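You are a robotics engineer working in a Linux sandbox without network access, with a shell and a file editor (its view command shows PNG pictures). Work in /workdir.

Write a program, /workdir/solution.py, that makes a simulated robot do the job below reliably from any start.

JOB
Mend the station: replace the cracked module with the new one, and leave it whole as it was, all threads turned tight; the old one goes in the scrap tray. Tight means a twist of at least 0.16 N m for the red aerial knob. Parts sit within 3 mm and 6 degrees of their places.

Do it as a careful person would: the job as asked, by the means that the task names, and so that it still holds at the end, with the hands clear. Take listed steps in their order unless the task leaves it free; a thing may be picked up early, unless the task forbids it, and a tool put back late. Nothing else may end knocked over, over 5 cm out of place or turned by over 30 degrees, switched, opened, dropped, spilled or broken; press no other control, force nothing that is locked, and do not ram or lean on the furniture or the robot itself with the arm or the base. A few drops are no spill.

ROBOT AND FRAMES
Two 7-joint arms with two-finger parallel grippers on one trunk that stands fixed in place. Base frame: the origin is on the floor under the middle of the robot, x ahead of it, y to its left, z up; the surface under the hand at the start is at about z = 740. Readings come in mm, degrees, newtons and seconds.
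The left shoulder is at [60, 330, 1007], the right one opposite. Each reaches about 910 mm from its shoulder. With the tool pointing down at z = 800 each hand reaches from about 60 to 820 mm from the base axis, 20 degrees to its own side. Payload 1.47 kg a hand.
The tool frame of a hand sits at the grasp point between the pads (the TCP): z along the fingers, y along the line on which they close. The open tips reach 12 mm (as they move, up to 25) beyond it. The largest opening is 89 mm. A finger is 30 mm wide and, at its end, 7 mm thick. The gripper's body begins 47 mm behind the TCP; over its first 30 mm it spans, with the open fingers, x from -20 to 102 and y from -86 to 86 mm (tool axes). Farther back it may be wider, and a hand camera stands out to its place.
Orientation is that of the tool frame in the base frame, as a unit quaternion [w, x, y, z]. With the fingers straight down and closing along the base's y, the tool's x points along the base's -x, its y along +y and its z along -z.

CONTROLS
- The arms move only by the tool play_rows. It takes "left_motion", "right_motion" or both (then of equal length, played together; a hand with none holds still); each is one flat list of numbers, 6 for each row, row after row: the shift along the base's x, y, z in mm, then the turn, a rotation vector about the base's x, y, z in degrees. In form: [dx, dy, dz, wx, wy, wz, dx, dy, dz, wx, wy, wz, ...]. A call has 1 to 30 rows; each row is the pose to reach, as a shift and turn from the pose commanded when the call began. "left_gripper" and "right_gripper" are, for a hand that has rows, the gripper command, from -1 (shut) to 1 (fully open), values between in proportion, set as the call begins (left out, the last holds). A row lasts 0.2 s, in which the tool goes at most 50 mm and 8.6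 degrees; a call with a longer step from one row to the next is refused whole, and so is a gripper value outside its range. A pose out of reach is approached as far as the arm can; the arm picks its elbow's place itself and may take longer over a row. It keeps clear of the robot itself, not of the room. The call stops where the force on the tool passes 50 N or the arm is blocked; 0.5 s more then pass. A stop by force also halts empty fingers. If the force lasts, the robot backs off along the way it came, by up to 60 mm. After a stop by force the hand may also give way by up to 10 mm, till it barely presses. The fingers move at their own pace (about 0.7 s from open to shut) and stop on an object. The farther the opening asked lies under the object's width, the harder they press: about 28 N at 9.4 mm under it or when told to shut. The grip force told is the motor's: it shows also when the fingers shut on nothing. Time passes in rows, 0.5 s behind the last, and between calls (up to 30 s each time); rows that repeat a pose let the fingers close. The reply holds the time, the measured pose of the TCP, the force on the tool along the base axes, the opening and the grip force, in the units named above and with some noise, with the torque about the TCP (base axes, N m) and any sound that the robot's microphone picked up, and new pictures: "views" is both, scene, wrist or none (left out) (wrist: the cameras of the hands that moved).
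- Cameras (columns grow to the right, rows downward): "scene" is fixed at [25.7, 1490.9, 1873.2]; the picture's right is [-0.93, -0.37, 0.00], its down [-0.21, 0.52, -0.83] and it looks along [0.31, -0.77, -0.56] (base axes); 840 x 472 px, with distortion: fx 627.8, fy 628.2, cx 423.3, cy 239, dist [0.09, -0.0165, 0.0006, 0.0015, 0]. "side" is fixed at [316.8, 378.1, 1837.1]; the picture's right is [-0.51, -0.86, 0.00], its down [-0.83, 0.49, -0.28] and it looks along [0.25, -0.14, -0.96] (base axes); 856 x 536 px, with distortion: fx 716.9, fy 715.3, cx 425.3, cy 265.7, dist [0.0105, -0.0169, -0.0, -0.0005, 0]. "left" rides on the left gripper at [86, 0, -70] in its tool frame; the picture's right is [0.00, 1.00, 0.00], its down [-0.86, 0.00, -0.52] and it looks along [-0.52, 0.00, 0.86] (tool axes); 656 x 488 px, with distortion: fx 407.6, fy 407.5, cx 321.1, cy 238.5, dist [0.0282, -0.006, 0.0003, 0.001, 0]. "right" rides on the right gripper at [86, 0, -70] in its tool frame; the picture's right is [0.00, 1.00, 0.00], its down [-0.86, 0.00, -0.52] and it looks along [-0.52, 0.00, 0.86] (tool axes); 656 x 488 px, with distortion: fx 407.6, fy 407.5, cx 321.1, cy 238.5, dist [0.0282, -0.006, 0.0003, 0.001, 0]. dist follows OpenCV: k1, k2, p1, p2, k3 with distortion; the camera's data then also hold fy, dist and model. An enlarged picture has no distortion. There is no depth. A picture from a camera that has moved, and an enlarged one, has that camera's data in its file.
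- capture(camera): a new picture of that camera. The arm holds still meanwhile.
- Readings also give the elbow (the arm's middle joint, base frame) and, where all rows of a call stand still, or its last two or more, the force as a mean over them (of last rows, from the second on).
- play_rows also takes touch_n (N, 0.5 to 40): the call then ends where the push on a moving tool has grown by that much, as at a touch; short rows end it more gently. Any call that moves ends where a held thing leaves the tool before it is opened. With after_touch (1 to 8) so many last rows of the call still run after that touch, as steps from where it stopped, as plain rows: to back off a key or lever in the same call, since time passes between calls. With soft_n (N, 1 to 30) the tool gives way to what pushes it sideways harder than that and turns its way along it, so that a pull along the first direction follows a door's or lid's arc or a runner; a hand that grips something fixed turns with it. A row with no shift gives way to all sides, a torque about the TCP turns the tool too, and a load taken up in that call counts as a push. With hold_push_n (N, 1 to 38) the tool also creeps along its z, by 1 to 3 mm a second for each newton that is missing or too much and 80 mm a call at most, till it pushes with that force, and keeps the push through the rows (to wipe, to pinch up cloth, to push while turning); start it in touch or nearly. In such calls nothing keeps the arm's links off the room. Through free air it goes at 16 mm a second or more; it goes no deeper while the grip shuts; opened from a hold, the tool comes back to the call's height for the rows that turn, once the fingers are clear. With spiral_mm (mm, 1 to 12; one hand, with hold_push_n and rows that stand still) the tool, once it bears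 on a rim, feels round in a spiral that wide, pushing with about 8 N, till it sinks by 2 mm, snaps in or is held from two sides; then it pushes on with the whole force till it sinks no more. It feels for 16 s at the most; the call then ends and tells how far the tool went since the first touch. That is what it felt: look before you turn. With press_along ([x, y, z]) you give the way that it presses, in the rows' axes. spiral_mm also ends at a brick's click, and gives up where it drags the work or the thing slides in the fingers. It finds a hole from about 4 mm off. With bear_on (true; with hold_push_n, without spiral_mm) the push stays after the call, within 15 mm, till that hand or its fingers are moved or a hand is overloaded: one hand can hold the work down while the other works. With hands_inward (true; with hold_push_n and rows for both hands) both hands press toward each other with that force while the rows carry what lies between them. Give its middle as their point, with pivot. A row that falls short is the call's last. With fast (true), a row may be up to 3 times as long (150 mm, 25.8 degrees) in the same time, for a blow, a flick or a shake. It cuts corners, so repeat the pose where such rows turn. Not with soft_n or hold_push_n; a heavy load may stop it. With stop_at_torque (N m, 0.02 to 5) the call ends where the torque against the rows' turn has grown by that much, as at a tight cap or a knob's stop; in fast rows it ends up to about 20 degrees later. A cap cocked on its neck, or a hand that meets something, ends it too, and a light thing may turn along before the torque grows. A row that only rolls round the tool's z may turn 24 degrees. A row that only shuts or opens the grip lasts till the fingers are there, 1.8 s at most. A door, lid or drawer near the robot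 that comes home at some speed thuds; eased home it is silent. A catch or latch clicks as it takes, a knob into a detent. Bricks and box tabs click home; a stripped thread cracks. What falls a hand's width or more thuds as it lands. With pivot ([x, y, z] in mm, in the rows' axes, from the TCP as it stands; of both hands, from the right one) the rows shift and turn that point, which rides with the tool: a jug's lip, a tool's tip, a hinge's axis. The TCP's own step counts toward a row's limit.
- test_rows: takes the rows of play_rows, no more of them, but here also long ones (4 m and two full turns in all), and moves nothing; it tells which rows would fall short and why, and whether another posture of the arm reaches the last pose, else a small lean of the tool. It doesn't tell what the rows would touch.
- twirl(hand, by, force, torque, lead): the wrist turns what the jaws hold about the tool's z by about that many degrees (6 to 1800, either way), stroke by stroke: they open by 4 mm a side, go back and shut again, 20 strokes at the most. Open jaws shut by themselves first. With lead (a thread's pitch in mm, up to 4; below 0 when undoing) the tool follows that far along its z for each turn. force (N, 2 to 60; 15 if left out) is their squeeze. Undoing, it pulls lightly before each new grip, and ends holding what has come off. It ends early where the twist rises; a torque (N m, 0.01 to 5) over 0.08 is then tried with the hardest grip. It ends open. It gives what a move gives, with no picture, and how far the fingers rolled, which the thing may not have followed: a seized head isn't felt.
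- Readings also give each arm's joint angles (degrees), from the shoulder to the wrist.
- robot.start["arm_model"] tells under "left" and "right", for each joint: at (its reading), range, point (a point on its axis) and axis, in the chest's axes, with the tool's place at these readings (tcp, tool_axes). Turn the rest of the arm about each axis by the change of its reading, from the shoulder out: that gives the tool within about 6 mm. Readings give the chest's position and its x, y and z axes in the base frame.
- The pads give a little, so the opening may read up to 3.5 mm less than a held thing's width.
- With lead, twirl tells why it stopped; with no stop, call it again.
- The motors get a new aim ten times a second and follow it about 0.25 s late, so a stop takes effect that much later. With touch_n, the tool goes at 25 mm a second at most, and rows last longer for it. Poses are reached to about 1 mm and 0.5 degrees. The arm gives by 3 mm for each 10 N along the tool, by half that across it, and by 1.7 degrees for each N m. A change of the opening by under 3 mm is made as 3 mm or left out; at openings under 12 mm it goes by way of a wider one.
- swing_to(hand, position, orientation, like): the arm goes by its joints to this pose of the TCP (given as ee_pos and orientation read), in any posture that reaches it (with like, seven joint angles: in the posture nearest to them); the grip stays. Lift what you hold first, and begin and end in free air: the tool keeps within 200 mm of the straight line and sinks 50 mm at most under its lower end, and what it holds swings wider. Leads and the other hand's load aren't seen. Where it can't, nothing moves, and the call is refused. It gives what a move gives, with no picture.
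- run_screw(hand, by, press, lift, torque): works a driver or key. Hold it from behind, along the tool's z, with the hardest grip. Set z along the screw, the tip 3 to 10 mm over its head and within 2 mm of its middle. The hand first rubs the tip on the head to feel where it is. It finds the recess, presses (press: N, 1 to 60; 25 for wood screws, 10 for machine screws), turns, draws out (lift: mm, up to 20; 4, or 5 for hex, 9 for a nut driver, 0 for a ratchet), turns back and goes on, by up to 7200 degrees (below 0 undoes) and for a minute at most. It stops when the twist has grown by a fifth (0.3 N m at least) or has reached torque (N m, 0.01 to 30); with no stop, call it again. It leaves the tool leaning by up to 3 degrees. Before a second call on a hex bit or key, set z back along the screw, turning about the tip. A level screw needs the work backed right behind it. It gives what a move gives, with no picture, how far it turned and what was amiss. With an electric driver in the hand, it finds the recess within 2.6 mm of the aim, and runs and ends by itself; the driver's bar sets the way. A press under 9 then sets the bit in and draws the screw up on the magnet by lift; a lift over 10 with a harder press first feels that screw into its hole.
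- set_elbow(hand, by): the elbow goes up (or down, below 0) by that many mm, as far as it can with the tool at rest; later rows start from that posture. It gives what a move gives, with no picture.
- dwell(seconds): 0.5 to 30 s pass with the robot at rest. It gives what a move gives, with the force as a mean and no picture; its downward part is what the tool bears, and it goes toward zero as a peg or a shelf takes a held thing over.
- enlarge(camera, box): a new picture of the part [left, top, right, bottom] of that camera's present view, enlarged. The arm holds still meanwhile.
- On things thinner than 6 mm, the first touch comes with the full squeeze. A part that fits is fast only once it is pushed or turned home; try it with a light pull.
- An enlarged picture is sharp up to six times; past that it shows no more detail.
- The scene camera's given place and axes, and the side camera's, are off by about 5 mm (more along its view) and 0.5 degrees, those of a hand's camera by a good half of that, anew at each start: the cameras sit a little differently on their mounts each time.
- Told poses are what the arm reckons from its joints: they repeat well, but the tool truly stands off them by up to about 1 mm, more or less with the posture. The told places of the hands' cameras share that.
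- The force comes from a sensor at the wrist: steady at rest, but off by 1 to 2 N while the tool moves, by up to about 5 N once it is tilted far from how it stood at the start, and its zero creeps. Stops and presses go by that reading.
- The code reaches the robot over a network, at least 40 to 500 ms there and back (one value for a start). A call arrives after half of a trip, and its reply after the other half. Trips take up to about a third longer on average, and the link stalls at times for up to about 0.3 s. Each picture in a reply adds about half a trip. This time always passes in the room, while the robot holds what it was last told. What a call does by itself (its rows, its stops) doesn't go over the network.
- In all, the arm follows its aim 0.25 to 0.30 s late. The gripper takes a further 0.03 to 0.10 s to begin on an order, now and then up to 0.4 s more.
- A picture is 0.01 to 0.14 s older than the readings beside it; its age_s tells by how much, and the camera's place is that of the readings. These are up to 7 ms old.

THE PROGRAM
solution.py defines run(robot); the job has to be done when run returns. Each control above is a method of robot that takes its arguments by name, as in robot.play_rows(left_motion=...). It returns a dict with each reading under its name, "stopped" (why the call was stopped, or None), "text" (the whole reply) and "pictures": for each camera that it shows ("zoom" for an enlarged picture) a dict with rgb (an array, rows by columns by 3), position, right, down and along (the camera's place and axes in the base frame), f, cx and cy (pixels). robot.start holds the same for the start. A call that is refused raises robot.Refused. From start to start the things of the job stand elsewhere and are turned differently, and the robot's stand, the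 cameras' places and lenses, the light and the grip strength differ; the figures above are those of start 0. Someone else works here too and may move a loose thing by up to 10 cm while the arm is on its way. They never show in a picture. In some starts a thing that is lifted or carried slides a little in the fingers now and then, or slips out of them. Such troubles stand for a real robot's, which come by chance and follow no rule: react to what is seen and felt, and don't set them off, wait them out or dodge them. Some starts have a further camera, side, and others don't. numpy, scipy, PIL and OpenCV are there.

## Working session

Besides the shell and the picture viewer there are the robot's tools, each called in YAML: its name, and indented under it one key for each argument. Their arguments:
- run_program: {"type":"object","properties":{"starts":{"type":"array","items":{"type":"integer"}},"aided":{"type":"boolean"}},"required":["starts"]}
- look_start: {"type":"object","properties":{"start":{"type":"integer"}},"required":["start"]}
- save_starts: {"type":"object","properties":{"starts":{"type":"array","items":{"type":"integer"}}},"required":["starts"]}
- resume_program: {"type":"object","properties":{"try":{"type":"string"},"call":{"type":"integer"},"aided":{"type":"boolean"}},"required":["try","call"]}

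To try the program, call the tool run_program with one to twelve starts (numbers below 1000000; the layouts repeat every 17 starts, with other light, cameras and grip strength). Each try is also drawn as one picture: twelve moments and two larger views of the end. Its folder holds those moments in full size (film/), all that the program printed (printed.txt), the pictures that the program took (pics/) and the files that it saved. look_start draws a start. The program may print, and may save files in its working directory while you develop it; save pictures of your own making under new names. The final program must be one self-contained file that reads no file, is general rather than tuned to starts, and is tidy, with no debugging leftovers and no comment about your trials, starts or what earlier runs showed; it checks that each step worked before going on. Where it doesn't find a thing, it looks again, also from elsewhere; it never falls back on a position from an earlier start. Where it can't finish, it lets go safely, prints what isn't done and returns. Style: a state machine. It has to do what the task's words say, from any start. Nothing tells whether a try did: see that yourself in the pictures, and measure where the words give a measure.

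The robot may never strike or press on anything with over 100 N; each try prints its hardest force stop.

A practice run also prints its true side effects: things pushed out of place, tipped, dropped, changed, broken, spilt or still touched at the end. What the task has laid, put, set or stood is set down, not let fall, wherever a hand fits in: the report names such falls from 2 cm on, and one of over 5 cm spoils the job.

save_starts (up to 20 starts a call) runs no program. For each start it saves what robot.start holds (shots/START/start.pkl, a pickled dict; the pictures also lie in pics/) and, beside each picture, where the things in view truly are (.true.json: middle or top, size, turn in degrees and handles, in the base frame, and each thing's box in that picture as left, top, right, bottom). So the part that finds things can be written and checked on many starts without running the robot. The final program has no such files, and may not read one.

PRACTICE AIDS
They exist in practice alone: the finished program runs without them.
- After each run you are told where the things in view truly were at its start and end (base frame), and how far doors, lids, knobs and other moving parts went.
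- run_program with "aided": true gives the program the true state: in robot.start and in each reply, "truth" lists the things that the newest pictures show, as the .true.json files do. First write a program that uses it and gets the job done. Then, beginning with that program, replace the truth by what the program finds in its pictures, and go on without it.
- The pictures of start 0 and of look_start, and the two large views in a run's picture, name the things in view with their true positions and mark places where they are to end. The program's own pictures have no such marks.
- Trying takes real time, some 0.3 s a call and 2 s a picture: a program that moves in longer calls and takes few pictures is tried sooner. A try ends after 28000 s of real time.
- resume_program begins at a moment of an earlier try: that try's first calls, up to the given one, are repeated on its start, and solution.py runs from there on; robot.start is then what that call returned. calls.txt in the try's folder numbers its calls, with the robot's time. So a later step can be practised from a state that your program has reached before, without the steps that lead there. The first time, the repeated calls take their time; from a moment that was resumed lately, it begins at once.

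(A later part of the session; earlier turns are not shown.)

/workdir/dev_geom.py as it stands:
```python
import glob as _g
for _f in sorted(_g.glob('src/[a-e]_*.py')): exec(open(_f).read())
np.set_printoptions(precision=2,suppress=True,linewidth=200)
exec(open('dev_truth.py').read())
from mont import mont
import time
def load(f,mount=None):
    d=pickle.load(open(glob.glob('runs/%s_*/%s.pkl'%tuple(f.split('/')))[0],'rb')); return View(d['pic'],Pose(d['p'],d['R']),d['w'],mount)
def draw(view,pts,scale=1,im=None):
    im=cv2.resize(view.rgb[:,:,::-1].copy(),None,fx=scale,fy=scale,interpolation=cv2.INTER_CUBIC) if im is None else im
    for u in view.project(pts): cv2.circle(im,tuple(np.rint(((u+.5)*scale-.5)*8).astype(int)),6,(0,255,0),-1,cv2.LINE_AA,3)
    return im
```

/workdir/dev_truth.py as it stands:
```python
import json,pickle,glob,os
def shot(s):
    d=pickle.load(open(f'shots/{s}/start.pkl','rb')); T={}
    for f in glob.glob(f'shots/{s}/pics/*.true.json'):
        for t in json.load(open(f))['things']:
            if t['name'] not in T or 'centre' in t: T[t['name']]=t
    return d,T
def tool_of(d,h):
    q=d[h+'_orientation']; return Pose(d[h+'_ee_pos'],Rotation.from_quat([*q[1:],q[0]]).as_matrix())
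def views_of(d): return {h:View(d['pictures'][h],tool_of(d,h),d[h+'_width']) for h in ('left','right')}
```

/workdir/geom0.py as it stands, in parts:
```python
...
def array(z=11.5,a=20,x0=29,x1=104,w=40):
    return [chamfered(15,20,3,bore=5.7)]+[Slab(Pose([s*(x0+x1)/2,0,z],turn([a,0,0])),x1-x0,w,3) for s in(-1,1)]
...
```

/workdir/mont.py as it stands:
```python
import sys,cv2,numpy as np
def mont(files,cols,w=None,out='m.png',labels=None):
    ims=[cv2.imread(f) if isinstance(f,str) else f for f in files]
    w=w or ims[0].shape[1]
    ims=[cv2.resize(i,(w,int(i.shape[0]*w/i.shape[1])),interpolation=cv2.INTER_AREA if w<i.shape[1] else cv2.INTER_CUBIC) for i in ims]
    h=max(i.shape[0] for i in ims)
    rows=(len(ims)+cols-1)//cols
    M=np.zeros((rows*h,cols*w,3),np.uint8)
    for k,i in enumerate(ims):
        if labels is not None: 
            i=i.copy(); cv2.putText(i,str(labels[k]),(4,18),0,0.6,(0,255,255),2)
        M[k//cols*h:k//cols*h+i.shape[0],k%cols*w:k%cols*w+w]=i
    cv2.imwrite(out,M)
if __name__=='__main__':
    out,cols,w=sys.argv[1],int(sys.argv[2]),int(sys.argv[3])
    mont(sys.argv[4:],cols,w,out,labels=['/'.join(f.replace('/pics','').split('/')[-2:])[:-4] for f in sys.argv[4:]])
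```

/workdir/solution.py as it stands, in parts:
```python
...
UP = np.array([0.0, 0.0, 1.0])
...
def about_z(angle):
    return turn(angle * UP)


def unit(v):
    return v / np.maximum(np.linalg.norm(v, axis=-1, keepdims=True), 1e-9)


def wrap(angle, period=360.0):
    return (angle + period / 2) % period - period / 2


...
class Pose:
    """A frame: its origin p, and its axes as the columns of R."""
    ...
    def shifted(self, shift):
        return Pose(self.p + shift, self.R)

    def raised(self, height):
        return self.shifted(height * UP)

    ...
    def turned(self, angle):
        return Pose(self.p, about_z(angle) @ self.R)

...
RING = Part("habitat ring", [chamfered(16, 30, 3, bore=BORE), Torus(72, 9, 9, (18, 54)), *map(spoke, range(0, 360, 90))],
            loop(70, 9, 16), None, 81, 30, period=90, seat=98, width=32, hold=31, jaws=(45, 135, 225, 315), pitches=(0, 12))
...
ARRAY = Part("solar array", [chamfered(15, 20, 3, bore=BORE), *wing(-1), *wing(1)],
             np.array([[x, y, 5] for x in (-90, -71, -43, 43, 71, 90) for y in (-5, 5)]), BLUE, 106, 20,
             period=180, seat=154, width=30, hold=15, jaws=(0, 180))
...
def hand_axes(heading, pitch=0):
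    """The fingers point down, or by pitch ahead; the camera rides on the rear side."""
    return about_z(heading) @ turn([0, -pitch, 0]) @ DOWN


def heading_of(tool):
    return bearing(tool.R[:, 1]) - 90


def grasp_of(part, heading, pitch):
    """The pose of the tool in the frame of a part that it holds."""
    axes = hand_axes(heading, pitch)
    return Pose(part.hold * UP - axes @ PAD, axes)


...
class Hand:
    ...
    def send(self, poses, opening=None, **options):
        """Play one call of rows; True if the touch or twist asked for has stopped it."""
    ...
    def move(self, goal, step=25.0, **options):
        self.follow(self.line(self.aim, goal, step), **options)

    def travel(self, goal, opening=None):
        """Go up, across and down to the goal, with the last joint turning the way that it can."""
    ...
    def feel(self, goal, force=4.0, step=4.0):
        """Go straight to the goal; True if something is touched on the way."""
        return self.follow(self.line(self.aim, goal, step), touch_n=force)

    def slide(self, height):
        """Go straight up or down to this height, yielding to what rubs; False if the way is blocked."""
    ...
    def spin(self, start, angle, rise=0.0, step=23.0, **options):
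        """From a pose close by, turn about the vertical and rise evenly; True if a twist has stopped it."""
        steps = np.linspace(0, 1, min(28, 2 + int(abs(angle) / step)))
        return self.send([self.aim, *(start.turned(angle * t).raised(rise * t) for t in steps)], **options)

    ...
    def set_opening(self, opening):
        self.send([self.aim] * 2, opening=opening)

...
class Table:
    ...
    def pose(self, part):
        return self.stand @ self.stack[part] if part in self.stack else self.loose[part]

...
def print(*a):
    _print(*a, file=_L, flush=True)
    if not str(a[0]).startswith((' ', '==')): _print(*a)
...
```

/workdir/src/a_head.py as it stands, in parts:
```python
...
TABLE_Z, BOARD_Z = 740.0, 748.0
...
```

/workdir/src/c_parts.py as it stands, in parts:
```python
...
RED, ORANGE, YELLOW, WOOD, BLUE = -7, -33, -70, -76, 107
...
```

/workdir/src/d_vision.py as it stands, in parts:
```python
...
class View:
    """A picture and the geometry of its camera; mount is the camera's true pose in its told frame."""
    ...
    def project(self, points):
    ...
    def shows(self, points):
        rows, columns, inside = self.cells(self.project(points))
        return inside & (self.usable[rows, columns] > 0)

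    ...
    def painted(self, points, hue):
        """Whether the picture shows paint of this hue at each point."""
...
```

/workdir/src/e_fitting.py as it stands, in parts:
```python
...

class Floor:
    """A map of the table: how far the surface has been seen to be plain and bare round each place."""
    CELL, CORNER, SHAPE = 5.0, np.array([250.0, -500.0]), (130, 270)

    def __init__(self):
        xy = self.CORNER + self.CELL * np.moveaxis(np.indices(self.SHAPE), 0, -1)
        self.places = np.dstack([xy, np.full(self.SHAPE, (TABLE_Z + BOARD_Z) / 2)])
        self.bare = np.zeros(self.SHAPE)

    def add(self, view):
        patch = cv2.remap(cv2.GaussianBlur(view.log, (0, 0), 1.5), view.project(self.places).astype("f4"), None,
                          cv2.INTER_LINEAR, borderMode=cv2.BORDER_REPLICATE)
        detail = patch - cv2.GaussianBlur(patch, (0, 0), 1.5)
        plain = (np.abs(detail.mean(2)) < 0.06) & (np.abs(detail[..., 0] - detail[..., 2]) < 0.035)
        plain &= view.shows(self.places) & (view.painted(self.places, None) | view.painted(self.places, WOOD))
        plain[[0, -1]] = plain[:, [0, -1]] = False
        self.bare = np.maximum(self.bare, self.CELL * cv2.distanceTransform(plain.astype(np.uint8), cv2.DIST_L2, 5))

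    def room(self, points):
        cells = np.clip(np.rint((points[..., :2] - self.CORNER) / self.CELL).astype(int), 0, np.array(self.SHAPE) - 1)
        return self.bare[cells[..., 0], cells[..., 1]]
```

```bash
cd /workdir && sed 's/  */ /g' runs/018_start0/log.txt | grep -v -E '^ view|fit' | awk '/== take_off habitat/,/== scrap/' | cut -c1-130;  sed 's/  */ /g' runs/018_start0/log.txt | grep -v -E '^ view|fit' | awk '/== thread_on new/,/== check_seat new/' | cut -c1-130; sed 's/  */ /g' runs/018_start0/log.txt | grep -v -E '^ view|fit' | awk '/== thread_on aerial/,/== inspect/' | cut -c1-130 | grep -v 'w39\.\|w40\.'
```

```text
== take_off habitat ring t=214 call 77
 #78 l19 @615.9 267.4 967.9 e -0.4 1.0 -0.1 h-138 j66 s123 w88.9 P 0.2 0.6 -0.1 T-0.01 
 #80 l2 @616.0 266.9 934.5 e -0.3 0.5 0.5 h-138 j67 s135 w51.4 P -0.3 -0.4 0.3 T0.0 
 #81 l10 touch3 @616.4 266.6 888.6 e 0.1 0.2 -0.4 h-138 j69 s149 w51.4 P -0.1 -0.5 0.1 T0.01 
 #82 l2 @616.4 266.9 889.1 e 0.1 0.5 0.1 h-138 j69 s148 w31.5 P -0.2 -0.4 0.2 T0.01 
 #83 l24 touch4.0 @616.2 267.0 984.5 e -0.1 0.6 0.5 h-138 j65 s116 w31.5 P -0.2 -0.3 -0.6 T0.0 
== park habitat ring t=231 call 83
 #84 l20 @445.6 -259.2 843.9 e 0.3 0.5 1.8 h-138 j112 s15 w30.8 P -0.2 -0.4 -0.5 T-0.01 
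 #86 l1 @443.9 -258.3 831.8 e -0.3 0.6 0.2 h-138 j114 s19 w30.8 P -0.1 -0.3 -0.1 T0.0 
 #87 l13 touch3 @443.8 -259.1 790.5 e -0.4 -0.2 6.9 h-138 j114 s22 w30.8 P 0.0 -0.6 1.1 T0.01 TOUCH 
 #88 l2 @443.9 -259.1 790.5 e 0.1 0.0 0.0 h-138 j114 s22 w46.5 P 0.1 -0.2 1.1 T-0.01 
 #89 l3 @444.1 -259.0 845.2 e 0.3 0.1 -0.3 h-138 j113 s17 w46.5 P 0.0 -0.1 0.6 T-0.01 
== take_off cracked module t=246 call 89
 #90 l20 @614.6 273.9 967.6 e -0.5 0.7 -0.4 h-80 j93 s162 w88.9 P 0.4 -0.1 1.1 T-0.04 
 #92 l3 @614.5 273.0 894.8 e -0.6 -0.2 0.3 h-80 j91 s180 w66.1 P -0.5 -0.3 0.3 T0.0 
 #93 l12 touch3 @615.2 273.4 839.6 e 0.1 0.2 0.1 h-80 j90 s186 w66.1 P -0.1 0.0 0.3 T-0.04 
 #94 l2 @615.0 273.4 839.2 e -0.1 0.2 -0.3 h-80 j90 s187 w45.5 P -0.2 -0.1 0.5 T-0.03 
 #95 l30 touch4.0 @615.0 273.6 959.2 e -0.1 0.4 0.6 h-80 j94 s164 w45.5 P -0.4 0.2 0.1 T-0.03 
 #96 l4 touch4.0 @614.8 273.6 975.2 e -0.3 0.4 0.7 h-80 j94 s159 w45.5 P -0.4 0.1 0.0 T-0.02 
== scrap cracked module t=267 call 96
== thread_on new module t=294 call 108
 #109 l12 @613.1 273.0 991.4 e -0.8 0.0 0.0 h-70 j104 s182 w45.8 P -0.1 -0.2 -0.1 T-0.05 
 #111 l1 @612.0 271.9 971.2 e -1.5 -1.2 -0.3 h-70 j103 s190 w45.8 P -0.2 -0.4 0.0 T-0.02 
 #112 l30 touch4.0 @613.0 272.7 854.6 e -0.5 -0.4 -0.3 h-70 j100 s215 w45.8 P 2.9 0.9 1.2 T-0.02 
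 #113 l5 touch4.0 @613.0 272.7 839.7 e -0.5 -0.4 4.2 h-70 j100 s215 w45.8 P 0.8 0.6 1.1 T-0.03 TOUCH 
 #114 l2 touch4.0 @613.0 272.7 839.7 e 0.0 0.0 4.2 h-70 j100 s215 w45.8 P 0.6 0.3 0.8 T-0.03 TOUCH 
 #115 l2 touch4.0 @613.0 272.7 839.7 e 0.0 0.0 4.2 h-70 j99 s215 w45.8 P 0.5 0.3 0.6 T-0.04 TOUCH 
 #116 l2 @612.2 272.4 839.7 e -0.8 -0.3 0.0 h-70 j99 s216 w61.9 P 0.0 0.2 0.2 T-0.05 
== check_seat new module t=313 call 116
== thread_on aerial knob t=429 call 173
 #174 l11 @615.9 266.0 984.5 e -0.4 -0.3 -0.3 h-61 j138 s115 w27.3 P 0.5 0.5 0.3 T-0.01 
 #176 l1 @615.5 266.5 964.2 e -0.3 -0.2 -0.7 h-61 j138 s124 w27.3 P 0.1 0.3 -0.6 T0.0 
 #177 l3 touch4.0 @615.9 266.5 956.3 e 0.1 -0.2 1.7 h-61 j138 s127 w27.3 P 2.4 -0.9 2.1 T0.01 
== start_thread aerial knob t=437 call 177
 #178 l16 @616.3 267.0 955.2 e 0.5 0.3 4.3 h-6 j-144 s127 w27.3 P 3.1 0.5 6.8 T0.0 
 #179 l1 @616.1 267.0 955.2 e 0.3 0.3 1.8 h-6 j-144 s129 w27.3 P 3.3 0.6 3.9 T0.0 
 #180 l5 touch2 @616.2 267.0 955.2 e 0.4 0.3 -4.2 h-6 j-144 s128 w27.3 P 2.5 -0.4 0.8 T0.02 TOUCH 
 #181 l2 @615.2 266.6 955.1 e -1.0 -0.4 -0.1 h-6 j-144 s129 w43.0 P 0.1 -0.1 -0.3 T0.0 
== turn_home aerial knob t=445 call 181
 #183 l2 @615.8 266.3 957.1 e -0.5 -0.1 -0.3 h-73 j128 s127 w27.6 P 0.0 -0.3 0.2 T-0.02 
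 #184 l16 stop_0.08 @616.3 266.6 956.3 e 0.0 0.2 2.6 h-17 j-154 s127 w27.6 P 0.9 0.4 4.7 T0.0 
 #186 l2 @615.8 266.5 956.5 e -0.5 0.1 0.3 h-73 j128 s127 w27.3 P 1.0 0.0 -0.2 T0.02 
 #187 l16 stop_0.08 @616.1 266.6 955.3 e -0.2 0.2 2.9 h-18 j-155 s127 w27.3 P 2.2 1.4 4.2 T-0.03 
 #189 l2 @615.8 266.1 955.4 e -0.5 -0.3 0.5 h-73 j128 s127 w27.3 P 1.0 0.0 -0.1 T-0.03 
 #190 l16 stop_0.08 @616.3 266.5 954.5 e 0.0 0.1 3.4 h-17 j-155 s128 w27.3 P 1.1 1.0 4.4 T0.01 
 #192 l2 @615.6 266.4 953.7 e -0.7 0.0 0.1 h-73 j128 s129 w27.6 P 1.1 -0.2 -0.3 T0.0 
 #193 l16 stop_0.08 @615.9 266.8 952.6 e -0.4 0.4 2.8 h-18 j-155 s129 w27.6 P 0.8 1.4 4.9 T0.01 
 #195 l2 @615.8 265.8 952.4 e -0.5 -0.6 0.1 h-73 j128 s128 w27.6 P 2.4 0.0 -0.1 T0.0 
 #196 l16 stop_0.08 @616.4 266.5 951.4 e 0.1 0.1 2.8 h-18 j-155 s129 w27.6 P 1.4 1.3 5.1 T0.0 
 #198 l2 @615.9 266.7 951.3 e -0.4 0.3 0.2 h-73 j128 s129 w28.0 P 2.8 -0.1 0.0 T-0.01 
 #199 l28 stop_0.08 @615.7 266.8 950.1 e -0.6 0.4 2.8 h-18 j-155 s130 w28.0 P 1.5 0.4 4.9 T0.02 
 #201 l2 @615.3 266.1 949.9 e -1.0 -0.3 0.1 h-73 j128 s130 w28.0 P 2.5 -0.1 0.0 T0.0 
 #202 l28 stop_0.08 @615.4 266.1 949.7 e -0.9 -0.3 3.2 h-93 j110 s130 w28.0 P 0.4 -0.2 -0.1 T-0.08 stopped in row 5 (left hand): t
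== tighten aerial knob t=521 call 202
 #204 l2 @615.6 266.6 948.7 e -0.7 0.2 -0.3 h-93 j110 s130 w28.0 P -2.6 0.0 0.5 T0.0 
 #205 l3 @615.9 266.6 948.7 e -0.4 0.2 2.2 h-96 j107 s129 w28.0 P -3.9 0.2 3.7 T0.13 
 #206 l3 @615.5 266.6 948.6 e -0.8 0.2 2.1 h-99 j104 s130 w28.0 P -2.0 -0.2 3.6 T0.09 
 #207 l3 @615.6 266.7 948.6 e -0.7 0.3 2.1 h-102 j101 s130 w28.0 P -3.9 -0.4 4.2 T0.09 
 #208 l3 @615.7 266.7 948.6 e -0.6 0.3 2.1 h-105 j98 s130 w28.0 P -3.9 0.3 4.0 T0.13 
 #209 l3 @616.2 266.6 948.7 e -0.1 0.2 2.2 h-108 j96 s129 w28.0 P -4.6 1.1 4.6 T0.17 
 #210 l3 @615.7 266.6 948.6 e -0.6 0.2 2.1 h-111 j93 s130 w28.0 P -3.4 0.1 3.6 T0.15 
 #211 l3 @616.5 267.4 948.6 e 0.2 1.0 2.1 h-114 j90 s129 w28.0 P -3.6 1.3 3.9 T0.13 
 #212 l3 @617.0 268.0 948.5 e 0.7 1.6 2.0 h-117 j87 s129 w28.0 P -3.1 1.8 3.7 T0.09 
 #213 l3 @616.7 267.7 948.5 e 0.4 1.3 2.0 h-119 j85 s130 w28.0 P -1.0 1.0 3.1 T0.22 
 #214 l3 @616.2 267.4 948.5 e -0.1 1.0 2.0 h-123 j82 s129 w28.0 P -1.4 1.2 3.0 T0.14 
 #215 l3 @616.0 267.2 948.4 e -0.3 0.8 1.9 h-126 j79 s129 w27.6 P -3.9 1.0 4.4 T0.12 
 #216 l3 @615.8 267.1 948.3 e -0.5 0.7 1.8 h-129 j76 s129 w27.6 P -3.8 1.0 4.5 T0.14 
 #217 l3 @615.9 267.1 948.1 e -0.4 0.7 1.6 h-132 j73 s130 w27.3 P -3.7 1.2 4.3 T0.05 
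 #218 l3 @616.0 267.2 948.1 e -0.3 0.8 1.6 h-134 j71 s130 w27.3 P -4.0 1.6 4.2 T0.17 
 #219 l3 @617.0 268.0 948.1 e 0.7 1.6 1.6 h-138 j68 s129 w27.3 P -1.8 2.4 3.5 T0.21 
 #220 l3 @616.8 267.9 948.1 e 0.5 1.5 1.6 h-140 j65 s130 w27.3 P -0.2 2.9 2.3 T0.25 
 #221 l3 @616.8 267.8 948.1 e 0.5 1.4 1.6 h-144 j62 s130 w27.3 P -0.6 3.5 2.7 T0.27 
The knob is turned to 0.27 N m
 #222 l2 @616.8 268.0 948.0 e 0.5 1.6 1.5 h-144 j62 s130 w43.0 P 0.1 -0.3 -0.3 T-0.01 
== check_seat aerial knob t=551 call 222
 #223 l2 @616.1 266.2 978.2 e -0.2 -0.2 0.2 h-144 j60 s120 w43.0 P -0.3 -0.2 -0.6 T0.0 
 #224 l2 @616.2 266.4 978.0 e -0.1 0.0 -0.0 h-144 j60 s119 w88.5 P 0.0 -0.1 -0.5 T-0.01 
== inspect aerial knob t=554 call 225
```

```bash
cd /workdir && cat > x_common.py <<'EOF'
for _f in ('a_head','b_shapes','c_parts','d_vision','e_fitting','f_hand'): print(open(f'src/{_f}.py').read())
print('''
np.set_printoptions(precision=2,suppress=True,linewidth=200)
def truth(robot,names=('station stand','habitat ring','solar array','red aerial knob')):
    r=robot.capture(camera='scene');T={t['name']:t for t in r['truth'] if 'centre' in t}
    return ' | '.join(f"{n.split()[-1]} {T[n]['centre']} y{T[n]['yaw']} l{T[n].get('tilt')}" for n in names if n in T)
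''')
EOF
python3 x_common.py > solution.py; cat >> solution.py <<'EOF'
def run(robot):
    h=Hand(robot,'left');print(truth(robot))
    h.set_opening(40); st=Pose([616.3,266.4,949.5],hand_axes(heading_of(h.pose))); h.move(st); h.unloaded=h.force
    h.set_opening(0); st=st.raised(-4)
    h.move(st);print('press',h.push)
    out=[]
    for i in range(1,30):
        h.send([st.turned(-2*i)]*2); a=h.twist; h.send([st.turned(-2*i)]*3)
        out.append(f'{2*i}:{a}/{h.twist}')
        if i%5==0 or h.twist>0.3: print(out,h.push,h.pose.p,truth(robot));out=[]
        if h.twist>0.3:break
    h.set_opening(40);print('open',truth(robot))
    st=Pose([616.3,266.4,949],hand_axes(heading_of(h.pose))); h.move(st);h.set_opening(0);st=st.raised(-4);h.move(st)
    out=[]
    for i in range(1,16):
        h.send([st.turned(2*i)]*2); a=h.twist; h.send([st.turned(2*i)]*3)
        out.append(f'{2*i}:{a}/{h.twist}')
        if i%5==0: print(out,h.push,h.pose.p,truth(robot));out=[]
EOF
```

```text
(no output)
```

resume_program:
  try: "018_start0"
  call: 202
  aided: true

```text
start 0: the program ran to its end; ended at 655 s after 106 calls; force stops 0; side effects: st knob is still touched; picture: runs/019_start0/film.png
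truly, at the start (base frame, mm): station stand middle [615.0, 272.0, 840.0], turned -93.0 degrees; engine module middle [615.0, 272.0, 795.0], turned -93.0 degrees; new module middle [461.0, 126.0, 768.0], turned -102.0 degrees; habitat ring middle [615.0, 272.0, 860.0], turned -93.0 degrees; crew module middle [615.0, 272.0, 889.0], turned -93.0 degrees; solar array middle [615.0, 272.0, 912.0], turned -93.0 degrees; red aerial knob middle [615.0, 272.0, 938.0], turned -93.0 degrees; cracked module middle [615.0, 272.0, 826.0], turned -93.0 degrees; scrap tray top [569.0, -28.0, 752.0], turned -89.0 degrees
truly, at the end (base frame, mm): station stand middle [617.0, 267.0, 840.0], turned -87.0 degrees; engine module middle [617.0, 267.0, 795.0], turned -87.0 degrees; new module middle [617.0, 267.0, 826.0], turned -103.0 degrees; habitat ring middle [616.0, 267.0, 859.0], turned -94.0 degrees; crew module middle [617.0, 267.0, 889.0], turned -86.0 degrees; solar array middle [617.0, 267.0, 912.0], turned -94.0 degrees; red aerial knob middle [617.0, 267.0, 938.0], turned 131.0 degrees; cracked module middle [571.0, -29.0, 772.0], turned -86.0 degrees; scrap tray top [570.0, -29.0, 752.0], turned -90.0 degrees; station board middle [602.0, 262.0, 744.0], turned -90.0 degrees; station leaflet middle [885.0, 329.0, 873.0], turned -89.0 degrees; scrap tray middle [570.0, -29.0, 761.0], turned -90.0 degrees
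[615.0, 267.0, 860.0] y-93.0 l0 | array [616.0, 267.0, 912.0] y-93.0 l0 | knob [616.0, 267.0, 938.0] y144.0 l0
press [-4.8  1.   7.4]
['2:0.11/0.06', '4:0.09/0.05', '6:0.11/0.06', '8:0.12/0.05', '10:0.12/0.07'] [-5.1  1.   9.1] [616.5 266.6 949.9] stand [616.0, 267.0, 841.0] y-86.0 l0 | ring [616.0, 267.0, 860.0] y-93.0 l0 | array [616.0, 267.0, 912.0] y-94.0 l0 | knob [617.0, 267.0, 938.0] y135.0 l0
['12:0.14/0.07', '14:0.17/0.08', '16:0.13/0.09', '18:0.17/0.08', '20:0.2/0.11'] [-5.   0.7  7.3] [616.7 266.5 949.7] stand [616.0, 267.0, 841.0] y-87.0 l0 | ring [616.0, 267.0, 860.0] y-94.0 l0 | array [616.0, 267.0, 912.0] y-94.0 l0 | knob [617.0, 267.0, 938.0] y126.0 l0
['22:0.23/0.11', '24:0.24/0.1', '26:0.22/0.12', '28:0.18/0.1', '30:0.17/0.1'] [-1.4  0.3  5.5] [616.1 266.7 949.3] stand [617.0, 267.0, 840.0] y-87.0 l0 | ring [616.0, 267.0, 859.0] y-94.0 l0 | array [616.0, 267.0, 912.0] y-95.0 l0 | knob [617.0, 267.0, 938.0] y123.0 l0
['32:0.14/0.09', '34:0.11/0.03', '36:0.05/0.0', '38:0.16/0.08', '40:0.2/0.16'] [-2.8  1.3  5.6] [616.7 267.1 948.6] stand [617.0, 267.0, 840.0] y-87.0 l0 | ring [616.0, 267.0, 859.0] y-94.0 l0 | array [616.0, 267.0, 912.0] y-95.0 l0 | knob [617.0, 267.0, 938.0] y122.0 l0
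['42:0.26/0.19', '44:0.26/0.16', '46:0.28/0.19', '48:0.33/0.27', '50:0.38/0.22'] [ 1.2 -0.1  4.2] [616.9 267.1 948.4] stand [617.0, 267.0, 840.0] y-87.0 l0 | ring [616.0, 267.0, 859.0] y-95.0 l0 | array [617.0, 267.0, 912.0] y-95.0 l0 | knob [617.0, 267.0, 938.0] y114.0 l0
open stand [617.0, 267.0, 840.0] y-87.0 l0 | ring [616.0, 267.0, 859.0] y-95.0 l0 | array [617.0, 267.0, 912.0] y-96.0 l0 | knob [617.0, 267.0, 938.0] y110.0 l0
['2:-0.01/0.05', '4:-0.2/-0.13', '6:-0.28/-0.14', '8:-0.39/-0.17', '10:-0.42/-0.27'] [-0.3  1.9  6.7] [616.9 267.4 949. ] stand [617.0, 267.0, 840.0] y-87.0 l0 | ring [616.0, 267.0, 859.0] y-95.0 l0 | array [617.0, 267.0, 912.0] y-95.0 l0 | knob [617.0, 267.0, 938.0] y112.0 l0
['12:-0.37/-0.22', '14:-0.36/-0.22', '16:-0.31/-0.13', '18:-0.28/-0.2', '20:-0.22/-0.18'] [-0.9  1.4  6.6] [617.2 267.  948.5] stand [617.0, 267.0, 840.0] y-87.0 l0 | ring [616.0, 267.0, 859.0] y-94.0 l0 | array [617.0, 267.0, 912.0] y-95.0 l0 | knob [617.0, 267.0, 938.0] y121.0 l0
['22:-0.23/-0.09', '24:-0.16/-0.13', '26:-0.18/-0.21', '28:-0.16/-0.06', '30:-0.16/-0.09'] [-1.6  1.3  6.1] [617.2 267.1 948.5] stand [617.0, 267.0, 840.0] y-87.0 l0 | ring [616.0, 267.0, 859.0] y-94.0 l0 | array [617.0, 267.0, 912.0] y-94.0 l0 | knob [617.0, 267.0, 938.0] y131.0 l0
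```

```bash
cd /workdir && python3 x_common.py > solution.py; cat >> solution.py <<'EOF'
def run(robot):
    h=Hand(robot,'left');N=('station stand','engine module','cracked module','habitat ring','crew module','solar array','red aerial knob')
    def T():
        r=robot.capture(camera='left');T={t['name']:t for t in r['truth'] if 'centre' in t}
        r=robot.capture(camera='side');T.update({t['name']:t for t in r['truth'] if 'centre' in t})
        return str(T.get(N[0],{}).get('centre'))+' '.join(f"{n.split()[0]} {T[n]['yaw']}" for n in N if n in T)
    print(T())
    ax=np.array([615.9,270.5,949.0])
    def at(z): return Pose(ax+z*UP,hand_axes(heading_of(h.aim)))
    h.unloaded=h.force;h.set_opening(0);print(h.push)
    st=at(-2.5)
    h.spin(st,60,0.25);print('60',h.push,h.pose.p,T())
    h.spin(h.aim,240,1);print('300',h.push,h.pose.p,T())
    for k in range(1,3):
        h.spin(at(1.25*k),-300,opening=40);print('back',T());h.set_opening(0);print(h.push)
        h.spin(at(1.25*k-2.5),300,1.25);print('300',h.push,h.pose.p,T())
EOF
```

```text
(no output)
```

resume_program:
  try: "018_start0"
  call: 21
  aided: true

```text
start 0: the program ran to its end; ended at 98 s after 23 calls; force stops 0; side effects: st knob is still touched; picture: runs/020_start0/film.png
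truly, at the start (base frame, mm): station stand middle [615.0, 272.0, 840.0], turned -93.0 degrees; engine module middle [615.0, 272.0, 795.0], turned -93.0 degrees; new module middle [461.0, 126.0, 768.0], turned -102.0 degrees; habitat ring middle [615.0, 272.0, 860.0], turned -93.0 degrees; crew module middle [615.0, 272.0, 889.0], turned -93.0 degrees; solar array middle [615.0, 272.0, 912.0], turned -93.0 degrees; red aerial knob middle [615.0, 272.0, 938.0], turned -93.0 degrees; cracked module middle [615.0, 272.0, 826.0], turned -93.0 degrees; scrap tray top [569.0, -28.0, 752.0], turned -89.0 degrees
truly, at the end (base frame, mm): station stand middle [615.0, 271.0, 841.0], turned -92.0 degrees; engine module middle [615.0, 271.0, 795.0], turned -92.0 degrees; new module middle [461.0, 126.0, 768.0], turned -102.0 degrees; habitat ring middle [615.0, 271.0, 860.0], turned -92.0 degrees; crew module middle [615.0, 271.0, 889.0], turned -92.0 degrees; solar array middle [615.0, 271.0, 912.0], turned -92.0 degrees; red aerial knob middle [615.0, 271.0, 942.0], turned 89.0 degrees; cracked module middle [615.0, 271.0, 826.0], turned -92.0 degrees; scrap tray top [569.0, -29.0, 752.0], turned -89.0 degrees; station board middle [602.0, 262.0, 744.0], turned -89.0 degrees; station leaflet middle [885.0, 329.0, 873.0], turned -89.0 degrees; scrap tray middle [569.0, -29.0, 761.0], turned -89.0 degrees
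[615.0, 272.0, 840.0]station -93.0 engine -93.0 cracked -93.0 habitat -93.0 crew -93.0 solar -93.0 red -93.0
[0.3 2.3 0.5]
60 [-3.3  4.5  6. ] [615.7 271.8 949. ] [615.0, 271.0, 841.0]station -93.0 engine -93.0 cracked -93.0 habitat -93.0 crew -93.0 solar -93.0 red -33.0
300 [-2.9  0.5  4.1] [615.1 269.4 949.5] [615.0, 271.0, 840.0]station -92.0 engine -92.0 cracked -92.0 habitat -92.0 crew -92.0 solar -92.0 red -152.0
back [615.0, 271.0, 840.0]station -92.0 engine -92.0 cracked -92.0 habitat -92.0 crew -92.0 solar -92.0 red -152.0
[ 0.1 -0.4  0.2]
300 [-3.3 -1.2  3.2] [615.3 269.  950.7] [615.0, 271.0, 841.0]station -92.0 engine -92.0 cracked -92.0 habitat -92.0 crew -92.0 solar -92.0 red 148.0
back [615.0, 271.0, 840.0]station -92.0 engine -92.0 cracked -92.0 habitat -92.0 crew -92.0 solar -92.0 red 148.0
[ 0.2 -0.6  0.3]
300 [-3.3 -1.4  3.6] [615.8 269.4 952. ] [615.0, 271.0, 841.0]station -92.0 engine -92.0 cracked -92.0 habitat -92.0 crew -92.0 solar -92.0 red 89.0
```

```bash
cd /workdir && printf 'def run(robot):\n    pass\n' > solution.py
```

```text
(no output)
```

resume_program:
  try: "018_start0"
  call: 24
  aided: true

```text
start 0: the program ran to its end; ended at 75 s after 0 calls; force stops 0; side effects: none; picture: runs/021_start0/film.png
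truly, at the start (base frame, mm): station stand middle [615.0, 272.0, 840.0], turned -93.0 degrees; engine module middle [615.0, 272.0, 795.0], turned -93.0 degrees; new module middle [461.0, 126.0, 768.0], turned -102.0 degrees; habitat ring middle [615.0, 272.0, 860.0], turned -93.0 degrees; crew module middle [615.0, 272.0, 889.0], turned -93.0 degrees; solar array middle [615.0, 272.0, 912.0], turned -93.0 degrees; red aerial knob middle [615.0, 272.0, 938.0], turned -93.0 degrees; cracked module middle [615.0, 272.0, 826.0], turned -93.0 degrees; scrap tray top [569.0, -28.0, 752.0], turned -89.0 degrees
truly, at the end (base frame, mm): station stand middle [613.0, 269.0, 840.0], turned -90.0 degrees; engine module middle [613.0, 269.0, 795.0], turned -90.0 degrees; new module middle [461.0, 126.0, 768.0], turned -102.0 degrees; habitat ring middle [613.0, 269.0, 860.0], turned -90.0 degrees; crew module middle [613.0, 269.0, 889.0], turned -90.0 degrees; solar array middle [613.0, 269.0, 912.0], turned -90.0 degrees; red aerial knob middle [613.0, 269.0, 939.0], turned -147.0 degrees; cracked module middle [613.0, 269.0, 826.0], turned -90.0 degrees; scrap tray top [569.0, -29.0, 752.0], turned -89.0 degrees; station board middle [602.0, 262.0, 744.0], turned -89.0 degrees; station leaflet middle [885.0, 329.0, 873.0], turned -89.0 degrees; scrap tray middle [569.0, -29.0, 761.0], turned -89.0 degrees
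```

resume_program:
  try: "018_start0"
  call: 53
  aided: true

```text
start 0: the program ran to its end; ended at 162 s after 0 calls; force stops 0; side effects: none; picture: runs/022_start0/film.png
truly, at the start (base frame, mm): station stand middle [615.0, 272.0, 840.0], turned -93.0 degrees; engine module middle [615.0, 272.0, 795.0], turned -93.0 degrees; new module middle [461.0, 126.0, 768.0], turned -102.0 degrees; habitat ring middle [615.0, 272.0, 860.0], turned -93.0 degrees; crew module middle [615.0, 272.0, 889.0], turned -93.0 degrees; solar array middle [615.0, 272.0, 912.0], turned -93.0 degrees; red aerial knob middle [615.0, 272.0, 938.0], turned -93.0 degrees; cracked module middle [615.0, 272.0, 826.0], turned -93.0 degrees; scrap tray top [569.0, -28.0, 752.0], turned -89.0 degrees
truly, at the end (base frame, mm): station stand middle [616.0, 267.0, 840.0], turned -86.0 degrees; engine module middle [616.0, 267.0, 795.0], turned -86.0 degrees; new module middle [461.0, 126.0, 768.0], turned -102.0 degrees; habitat ring middle [616.0, 267.0, 859.0], turned -86.0 degrees; crew module middle [615.0, 267.0, 889.0], turned -86.0 degrees; solar array middle [615.0, 267.0, 912.0], turned -86.0 degrees; red aerial knob middle [669.0, 447.0, 764.0], turned 139.0 degrees; cracked module middle [616.0, 267.0, 826.0], turned -86.0 degrees; scrap tray top [569.0, -28.0, 752.0], turned -89.0 degrees; station board middle [602.0, 262.0, 744.0], turned -89.0 degrees; station leaflet middle [885.0, 329.0, 873.0], turned -89.0 degrees; folded blue t-shirt middle [637.0, 841.0, 771.0], turned -89.0 degrees; folded blue t-shirt middle [647.0, 845.0, 750.0], turned -91.0 degrees
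```

```bash
cd /workdir && python3 x_common.py > solution.py; cat >> solution.py <<'EOF'
def run(robot):
    h=Hand(robot,'left')
    def T(n):
        r=robot.capture(camera='left');t=[t for t in r['truth'] if 'centre' in t and t['name']==n][0];return t
    ax=np.array([616.3,266.4,748.+154]);yaw=94
    first=True
    for off in (0,5,10,15,20,25,0):
        g=Pose(ax,about_z(yaw))@grasp_of(ARRAY,off,0)
        if first: h.travel(g.raised(50),opening=50);first=False
        h.move(g,step=10);h.set_opening(0);w=h.opening;h.send([h.aim.raised(3)]*25);t=T('solar array')
        print(off,w,h.opening,'yaw',wrap(t['yaw']-yaw,180),t['centre'],t.get('tilt'));h.move(g);h.set_opening(44);yaw=94+wrap(T('solar array')['yaw']-94,180)
EOF
```

```text
(no output)
```

resume_program:
  try: "018_start0"
  call: 53
  aided: true

```text
start 0: the program ran to its end; ended at 253 s after 50 calls; force stops 0; side effects: none; picture: runs/023_start0/film.png
truly, at the start (base frame, mm): station stand middle [615.0, 272.0, 840.0], turned -93.0 degrees; engine module middle [615.0, 272.0, 795.0], turned -93.0 degrees; new module middle [461.0, 126.0, 768.0], turned -102.0 degrees; habitat ring middle [615.0, 272.0, 860.0], turned -93.0 degrees; crew module middle [615.0, 272.0, 889.0], turned -93.0 degrees; solar array middle [615.0, 272.0, 912.0], turned -93.0 degrees; red aerial knob middle [615.0, 272.0, 938.0], turned -93.0 degrees; cracked module middle [615.0, 272.0, 826.0], turned -93.0 degrees; scrap tray top [569.0, -28.0, 752.0], turned -89.0 degrees
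truly, at the end (base frame, mm): station stand middle [616.0, 267.0, 840.0], turned -86.0 degrees; engine module middle [616.0, 267.0, 795.0], turned -86.0 degrees; new module middle [461.0, 126.0, 768.0], turned -102.0 degrees; habitat ring middle [616.0, 267.0, 859.0], turned -86.0 degrees; crew module middle [615.0, 267.0, 889.0], turned -86.0 degrees; solar array middle [616.0, 268.0, 912.0], turned -86.0 degrees; red aerial knob middle [669.0, 447.0, 764.0], turned 139.0 degrees; cracked module middle [616.0, 267.0, 826.0], turned -86.0 degrees; scrap tray top [569.0, -28.0, 752.0], turned -89.0 degrees; station board middle [602.0, 262.0, 744.0], turned -89.0 degrees; station leaflet middle [885.0, 329.0, 873.0], turned -89.0 degrees; scrap tray middle [569.0, -28.0, 761.0], turned -89.0 degrees
0 30.1 30.1 yaw 0.0 [616.0, 267.0, 915.0] 0
5 30.1 30.1 yaw 0.0 [616.0, 268.0, 914.0] 0
10 29.7 29.7 yaw 0.0 [616.0, 268.0, 915.0] 0
15 28.7 28.7 yaw 0.0 [616.0, 267.0, 915.0] 0
20 29.7 29.7 yaw 0.0 [616.0, 268.0, 915.0] 0
25 30.1 30.1 yaw 0.0 [616.0, 268.0, 915.0] 0
0 30.1 30.1 yaw 0.0 [616.0, 267.0, 915.0] 0
```

```bash
cd /workdir && python3 x_common.py > solution.py; cat >> solution.py <<'EOF'
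def run(robot):
    h=Hand(robot,'left')
    def T(n='habitat ring'):
        r=robot.capture(camera='left');t=[t for t in r['truth'] if 'centre' in t and t['name']==n][0];return t
    ax=np.array([616.5,266.4,748.+98]);yaw=94
    for pitch,off,hold,back in ((0,135,31,0),(0,142,31,0),(30,135+90,25,2),(30,142+90,25,2)):
        RING.hold=hold
        g=Pose(ax,about_z(yaw))@grasp_of(RING,off,pitch); g=g.shifted(-back*unit(g.R[:,0]*[1,1,0]))
        h.travel(g.raised(90),opening=52);h.move(g.raised(40))
        print(pitch,off,'touch',h.feel(g,3),h.roll,h.push);h.set_opening(0);w=h.opening
        def show(tag):
            t=T();print('  ',tag,h.opening,'yaw',wrap(t['yaw']-yaw,90),np.array(t['centre'])-h.pose.p-(ax+13.25*UP-g.p),t.get('tilt'))
        show('grip');h.slide(g.p[2]+100);show('up')
        h.move(g.raised(100).shifted([-100,-200,0]),step=40);h.move(g.raised(100),step=40);show('moved')
        h.send([h.aim]*30);h.send([h.aim]*30);show('held')
        h.slide(g.p[2]-3);h.set_opening(52);yaw=94+wrap(T()['yaw']-94,90);h.move(g.raised(90))
EOF
```

```text
(no output)
```

resume_program:
  try: "018_start0"
  call: 77
  aided: true

```text
start 0: the program ran to its end; ended at 396 s after 78 calls; force stops 0; side effects: none; picture: runs/024_start0/film.png
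truly, at the start (base frame, mm): station stand middle [615.0, 272.0, 840.0], turned -93.0 degrees; engine module middle [615.0, 272.0, 795.0], turned -93.0 degrees; new module middle [461.0, 126.0, 768.0], turned -102.0 degrees; habitat ring middle [615.0, 272.0, 860.0], turned -93.0 degrees; crew module middle [615.0, 272.0, 889.0], turned -93.0 degrees; solar array middle [615.0, 272.0, 912.0], turned -93.0 degrees; red aerial knob middle [615.0, 272.0, 938.0], turned -93.0 degrees; cracked module middle [615.0, 272.0, 826.0], turned -93.0 degrees; scrap tray top [569.0, -28.0, 752.0], turned -89.0 degrees
truly, at the end (base frame, mm): station stand middle [616.0, 267.0, 840.0], turned -86.0 degrees; engine module middle [616.0, 267.0, 795.0], turned -86.0 degrees; new module middle [461.0, 126.0, 768.0], turned -102.0 degrees; habitat ring middle [616.0, 267.0, 859.0], turned -85.0 degrees; crew module middle [504.0, 354.0, 761.0], turned -10.0 degrees; solar array middle [566.0, 536.0, 758.0], turned -89.0 degrees; red aerial knob middle [669.0, 447.0, 764.0], turned 139.0 degrees; cracked module middle [616.0, 267.0, 826.0], turned -86.0 degrees; scrap tray top [569.0, -28.0, 752.0], turned -89.0 degrees; station board middle [602.0, 262.0, 744.0], turned -89.0 degrees; station leaflet middle [885.0, 329.0, 873.0], turned -89.0 degrees; scrap tray middle [569.0, -28.0, 761.0], turned -89.0 degrees
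0 135 touch False 75.7 [0.2 0.  0.2]
   grip 30.8 yaw 0.0 [-0.1   0.3   0.55] 0
   up 30.8 yaw 0.0 [-0.1   0.5  -0.15] 0
   moved 30.8 yaw 0.0 [0.5  0.9  0.25] 0
   held 30.8 yaw 0.0 [-0.4   0.    0.45] 0
0 142 touch False 80.2 [ 0.3  0.3 -0.2]
   grip 31.5 yaw 0.0 [-0.4   0.2   0.95] 0
   up 31.5 yaw 0.0 [0.1  0.1  0.75] 0
   moved 31.5 yaw 0.0 [-0.1   0.6   0.45] 0
   held 31.5 yaw 0.0 [0.2  0.5  1.05] 0
30 225 touch False 125.8 [ 0.1 -0.3 -0.2]
   grip 30.8 yaw 0.0 [-1.21  0.52  0.14] 0
   up 30.8 yaw 0.0 [-1.21  0.92 -0.16] 0
   moved 30.8 yaw 0.0 [-1.11  0.72 -0.46] 0
   held 30.8 yaw 0.0 [-1.21  0.62 -0.16] 0
30 232 touch False 136.9 [ 0.2 -0.1  0.3]
   grip 31.5 yaw -1.0 [0.31 0.42 0.54] 0
   up 31.5 yaw -1.0 [ 0.11 -0.08  0.04] 0
   moved 31.5 yaw -1.0 [-0.29  0.82 -0.96] 0
   held 31.5 yaw -1.0 [ 0.21  0.32 -0.26] 0
```

```bash
cd /workdir
cat >> dev_geom.py <<'EOF'
def rv(run,n):
    d=pickle.load(open(f'runs/{run}/v{n}.pkl','rb')); v=View(d['pic'],Pose(d['p'],d['R']),d['w'],Pose(*d['mount'])); v.truth=d['truth']; return v
EOF
python3 - <<'EOF'
exec(open('dev_geom.py').read())
rows=[]
for run in ('018_start0','018_start1'):
    F=Floor();t=[]
    for ns in ((1,2),(3,4,5,6,7,8,9)):
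        for n in ns: F.add(rv(run,n))
        im=cv2.applyColorMap(np.clip(F.bare*2,0,255).astype('u1'),cv2.COLORMAP_JET)[::-1,::-1]
        im=cv2.resize(im,None,fx=2.5,fy=2.5,interpolation=cv2.INTER_NEAREST);t.append(im)
    rows.append(np.hstack(t))
cv2.imwrite('v/fl.png',np.vstack(rows))
EOF
```

```text
(no output)
```

View /workdir/v/fl.png

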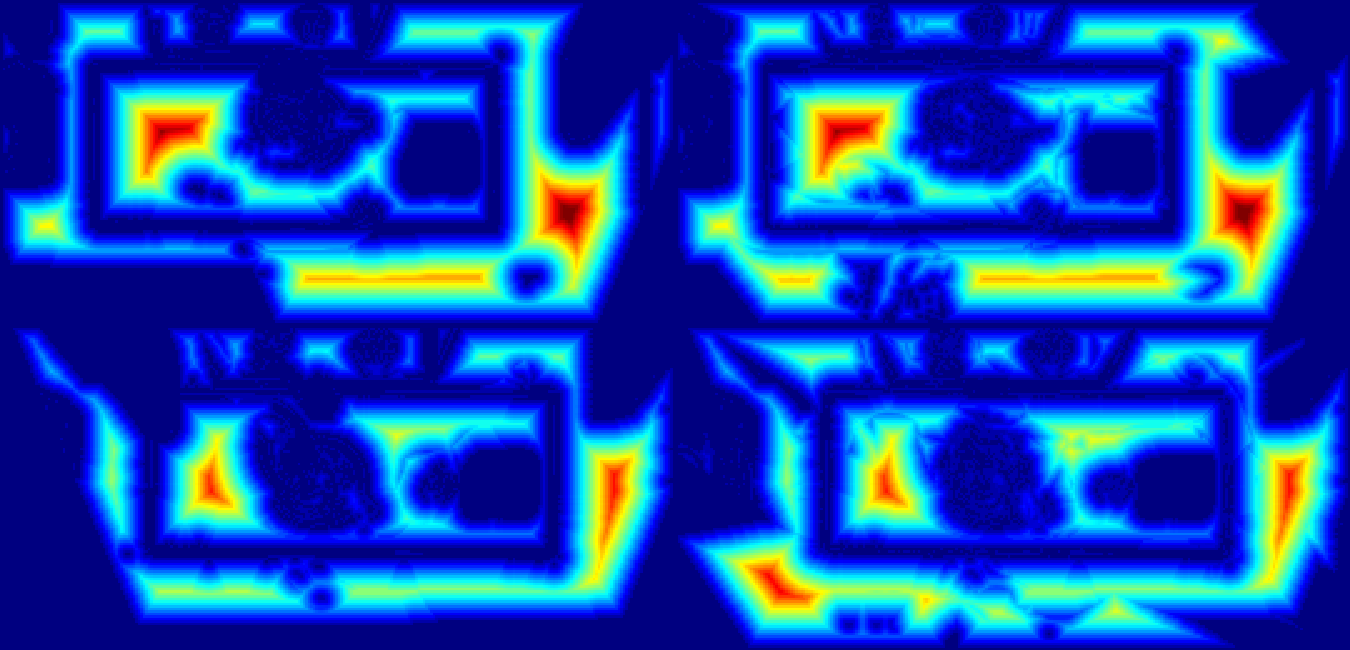

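```bash
cd /workdir && python3 - <<'EOF'
p='src/e_fitting.py';s=open(p).read()
a=s.index('class Floor');
s=s[:a]+'''class Floor:
    """A map of the table: how far round each place the surface has been seen to be plain and bare."""
    CELL, CORNER, SHAPE = 5.0, np.array([275.0, -400.0]), (125, 250)

    def __init__(self):
        xy = self.CORNER + self.CELL * np.moveaxis(np.indices(self.SHAPE), 0, -1)
        self.places = np.dstack([xy, np.full(self.SHAPE, (TABLE_Z + BOARD_Z) / 2)])
        self.votes = np.zeros(self.SHAPE)
        self.votes[[0, -1]] = self.votes[:, [0, -1]] = -np.inf

    def add(self, view):
        blur = 3.0 * view.focal[0] / (view.camera.p[2] - TABLE_Z + 70)
        patch = cv2.remap(cv2.GaussianBlur(view.log, (0, 0), blur), view.project(self.places).astype("f4"), None,
                          cv2.INTER_LINEAR, borderMode=cv2.BORDER_REPLICATE)
        detail = patch - cv2.GaussianBlur(patch, (0, 0), 1.5)
        plain = (np.abs(detail.mean(2)) < 0.05) & (np.abs(detail[..., 0] - detail[..., 2]) < 0.03)
        plain &= view.painted(self.places, None) | view.painted(self.places, WOOD)
        shown = cv2.erode(view.shows(self.places).astype(np.uint8), np.ones((5, 5)))
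        self.votes += shown * np.where(plain, 2, -1)

    def bar(self, point, radius):
        self.votes[np.linalg.norm((self.places - point)[..., :2], axis=2) < radius] = -np.inf

    def room(self, points):
        bare = self.CELL * cv2.distanceTransform((self.votes > 0).astype(np.uint8), cv2.DIST_L2, 5)
        cells = np.clip(np.rint((points[..., :2] - self.CORNER) / self.CELL).astype(int), 0, np.array(self.SHAPE) - 1)
        return bare[cells[..., 0], cells[..., 1]]


'''
open(p,'w').write(s)
EOF
cat > dev_floor.py <<'EOF'
exec(open('dev_geom.py').read())
import sys
t=[]
for run in sys.argv[1:]:
    F=Floor()
    for n in range(1,10): F.add(rv(run,n))
    b=F.room(F.places)
    im=cv2.applyColorMap(np.clip(b*2,0,255).astype('u1'),cv2.COLORMAP_JET);im[b==0]=0
    t.append(cv2.resize(im[::-1,::-1],None,fx=2,fy=2,interpolation=cv2.INTER_NEAREST))
while len(t)%3:t.append(t[0]*0)
cv2.imwrite('v/fl.png',np.vstack([np.hstack(t[i:i+3]) for i in range(0,len(t),3)]))
EOF
python3 dev_floor.py 018_start0 018_start1
```

```text
(no output)
```

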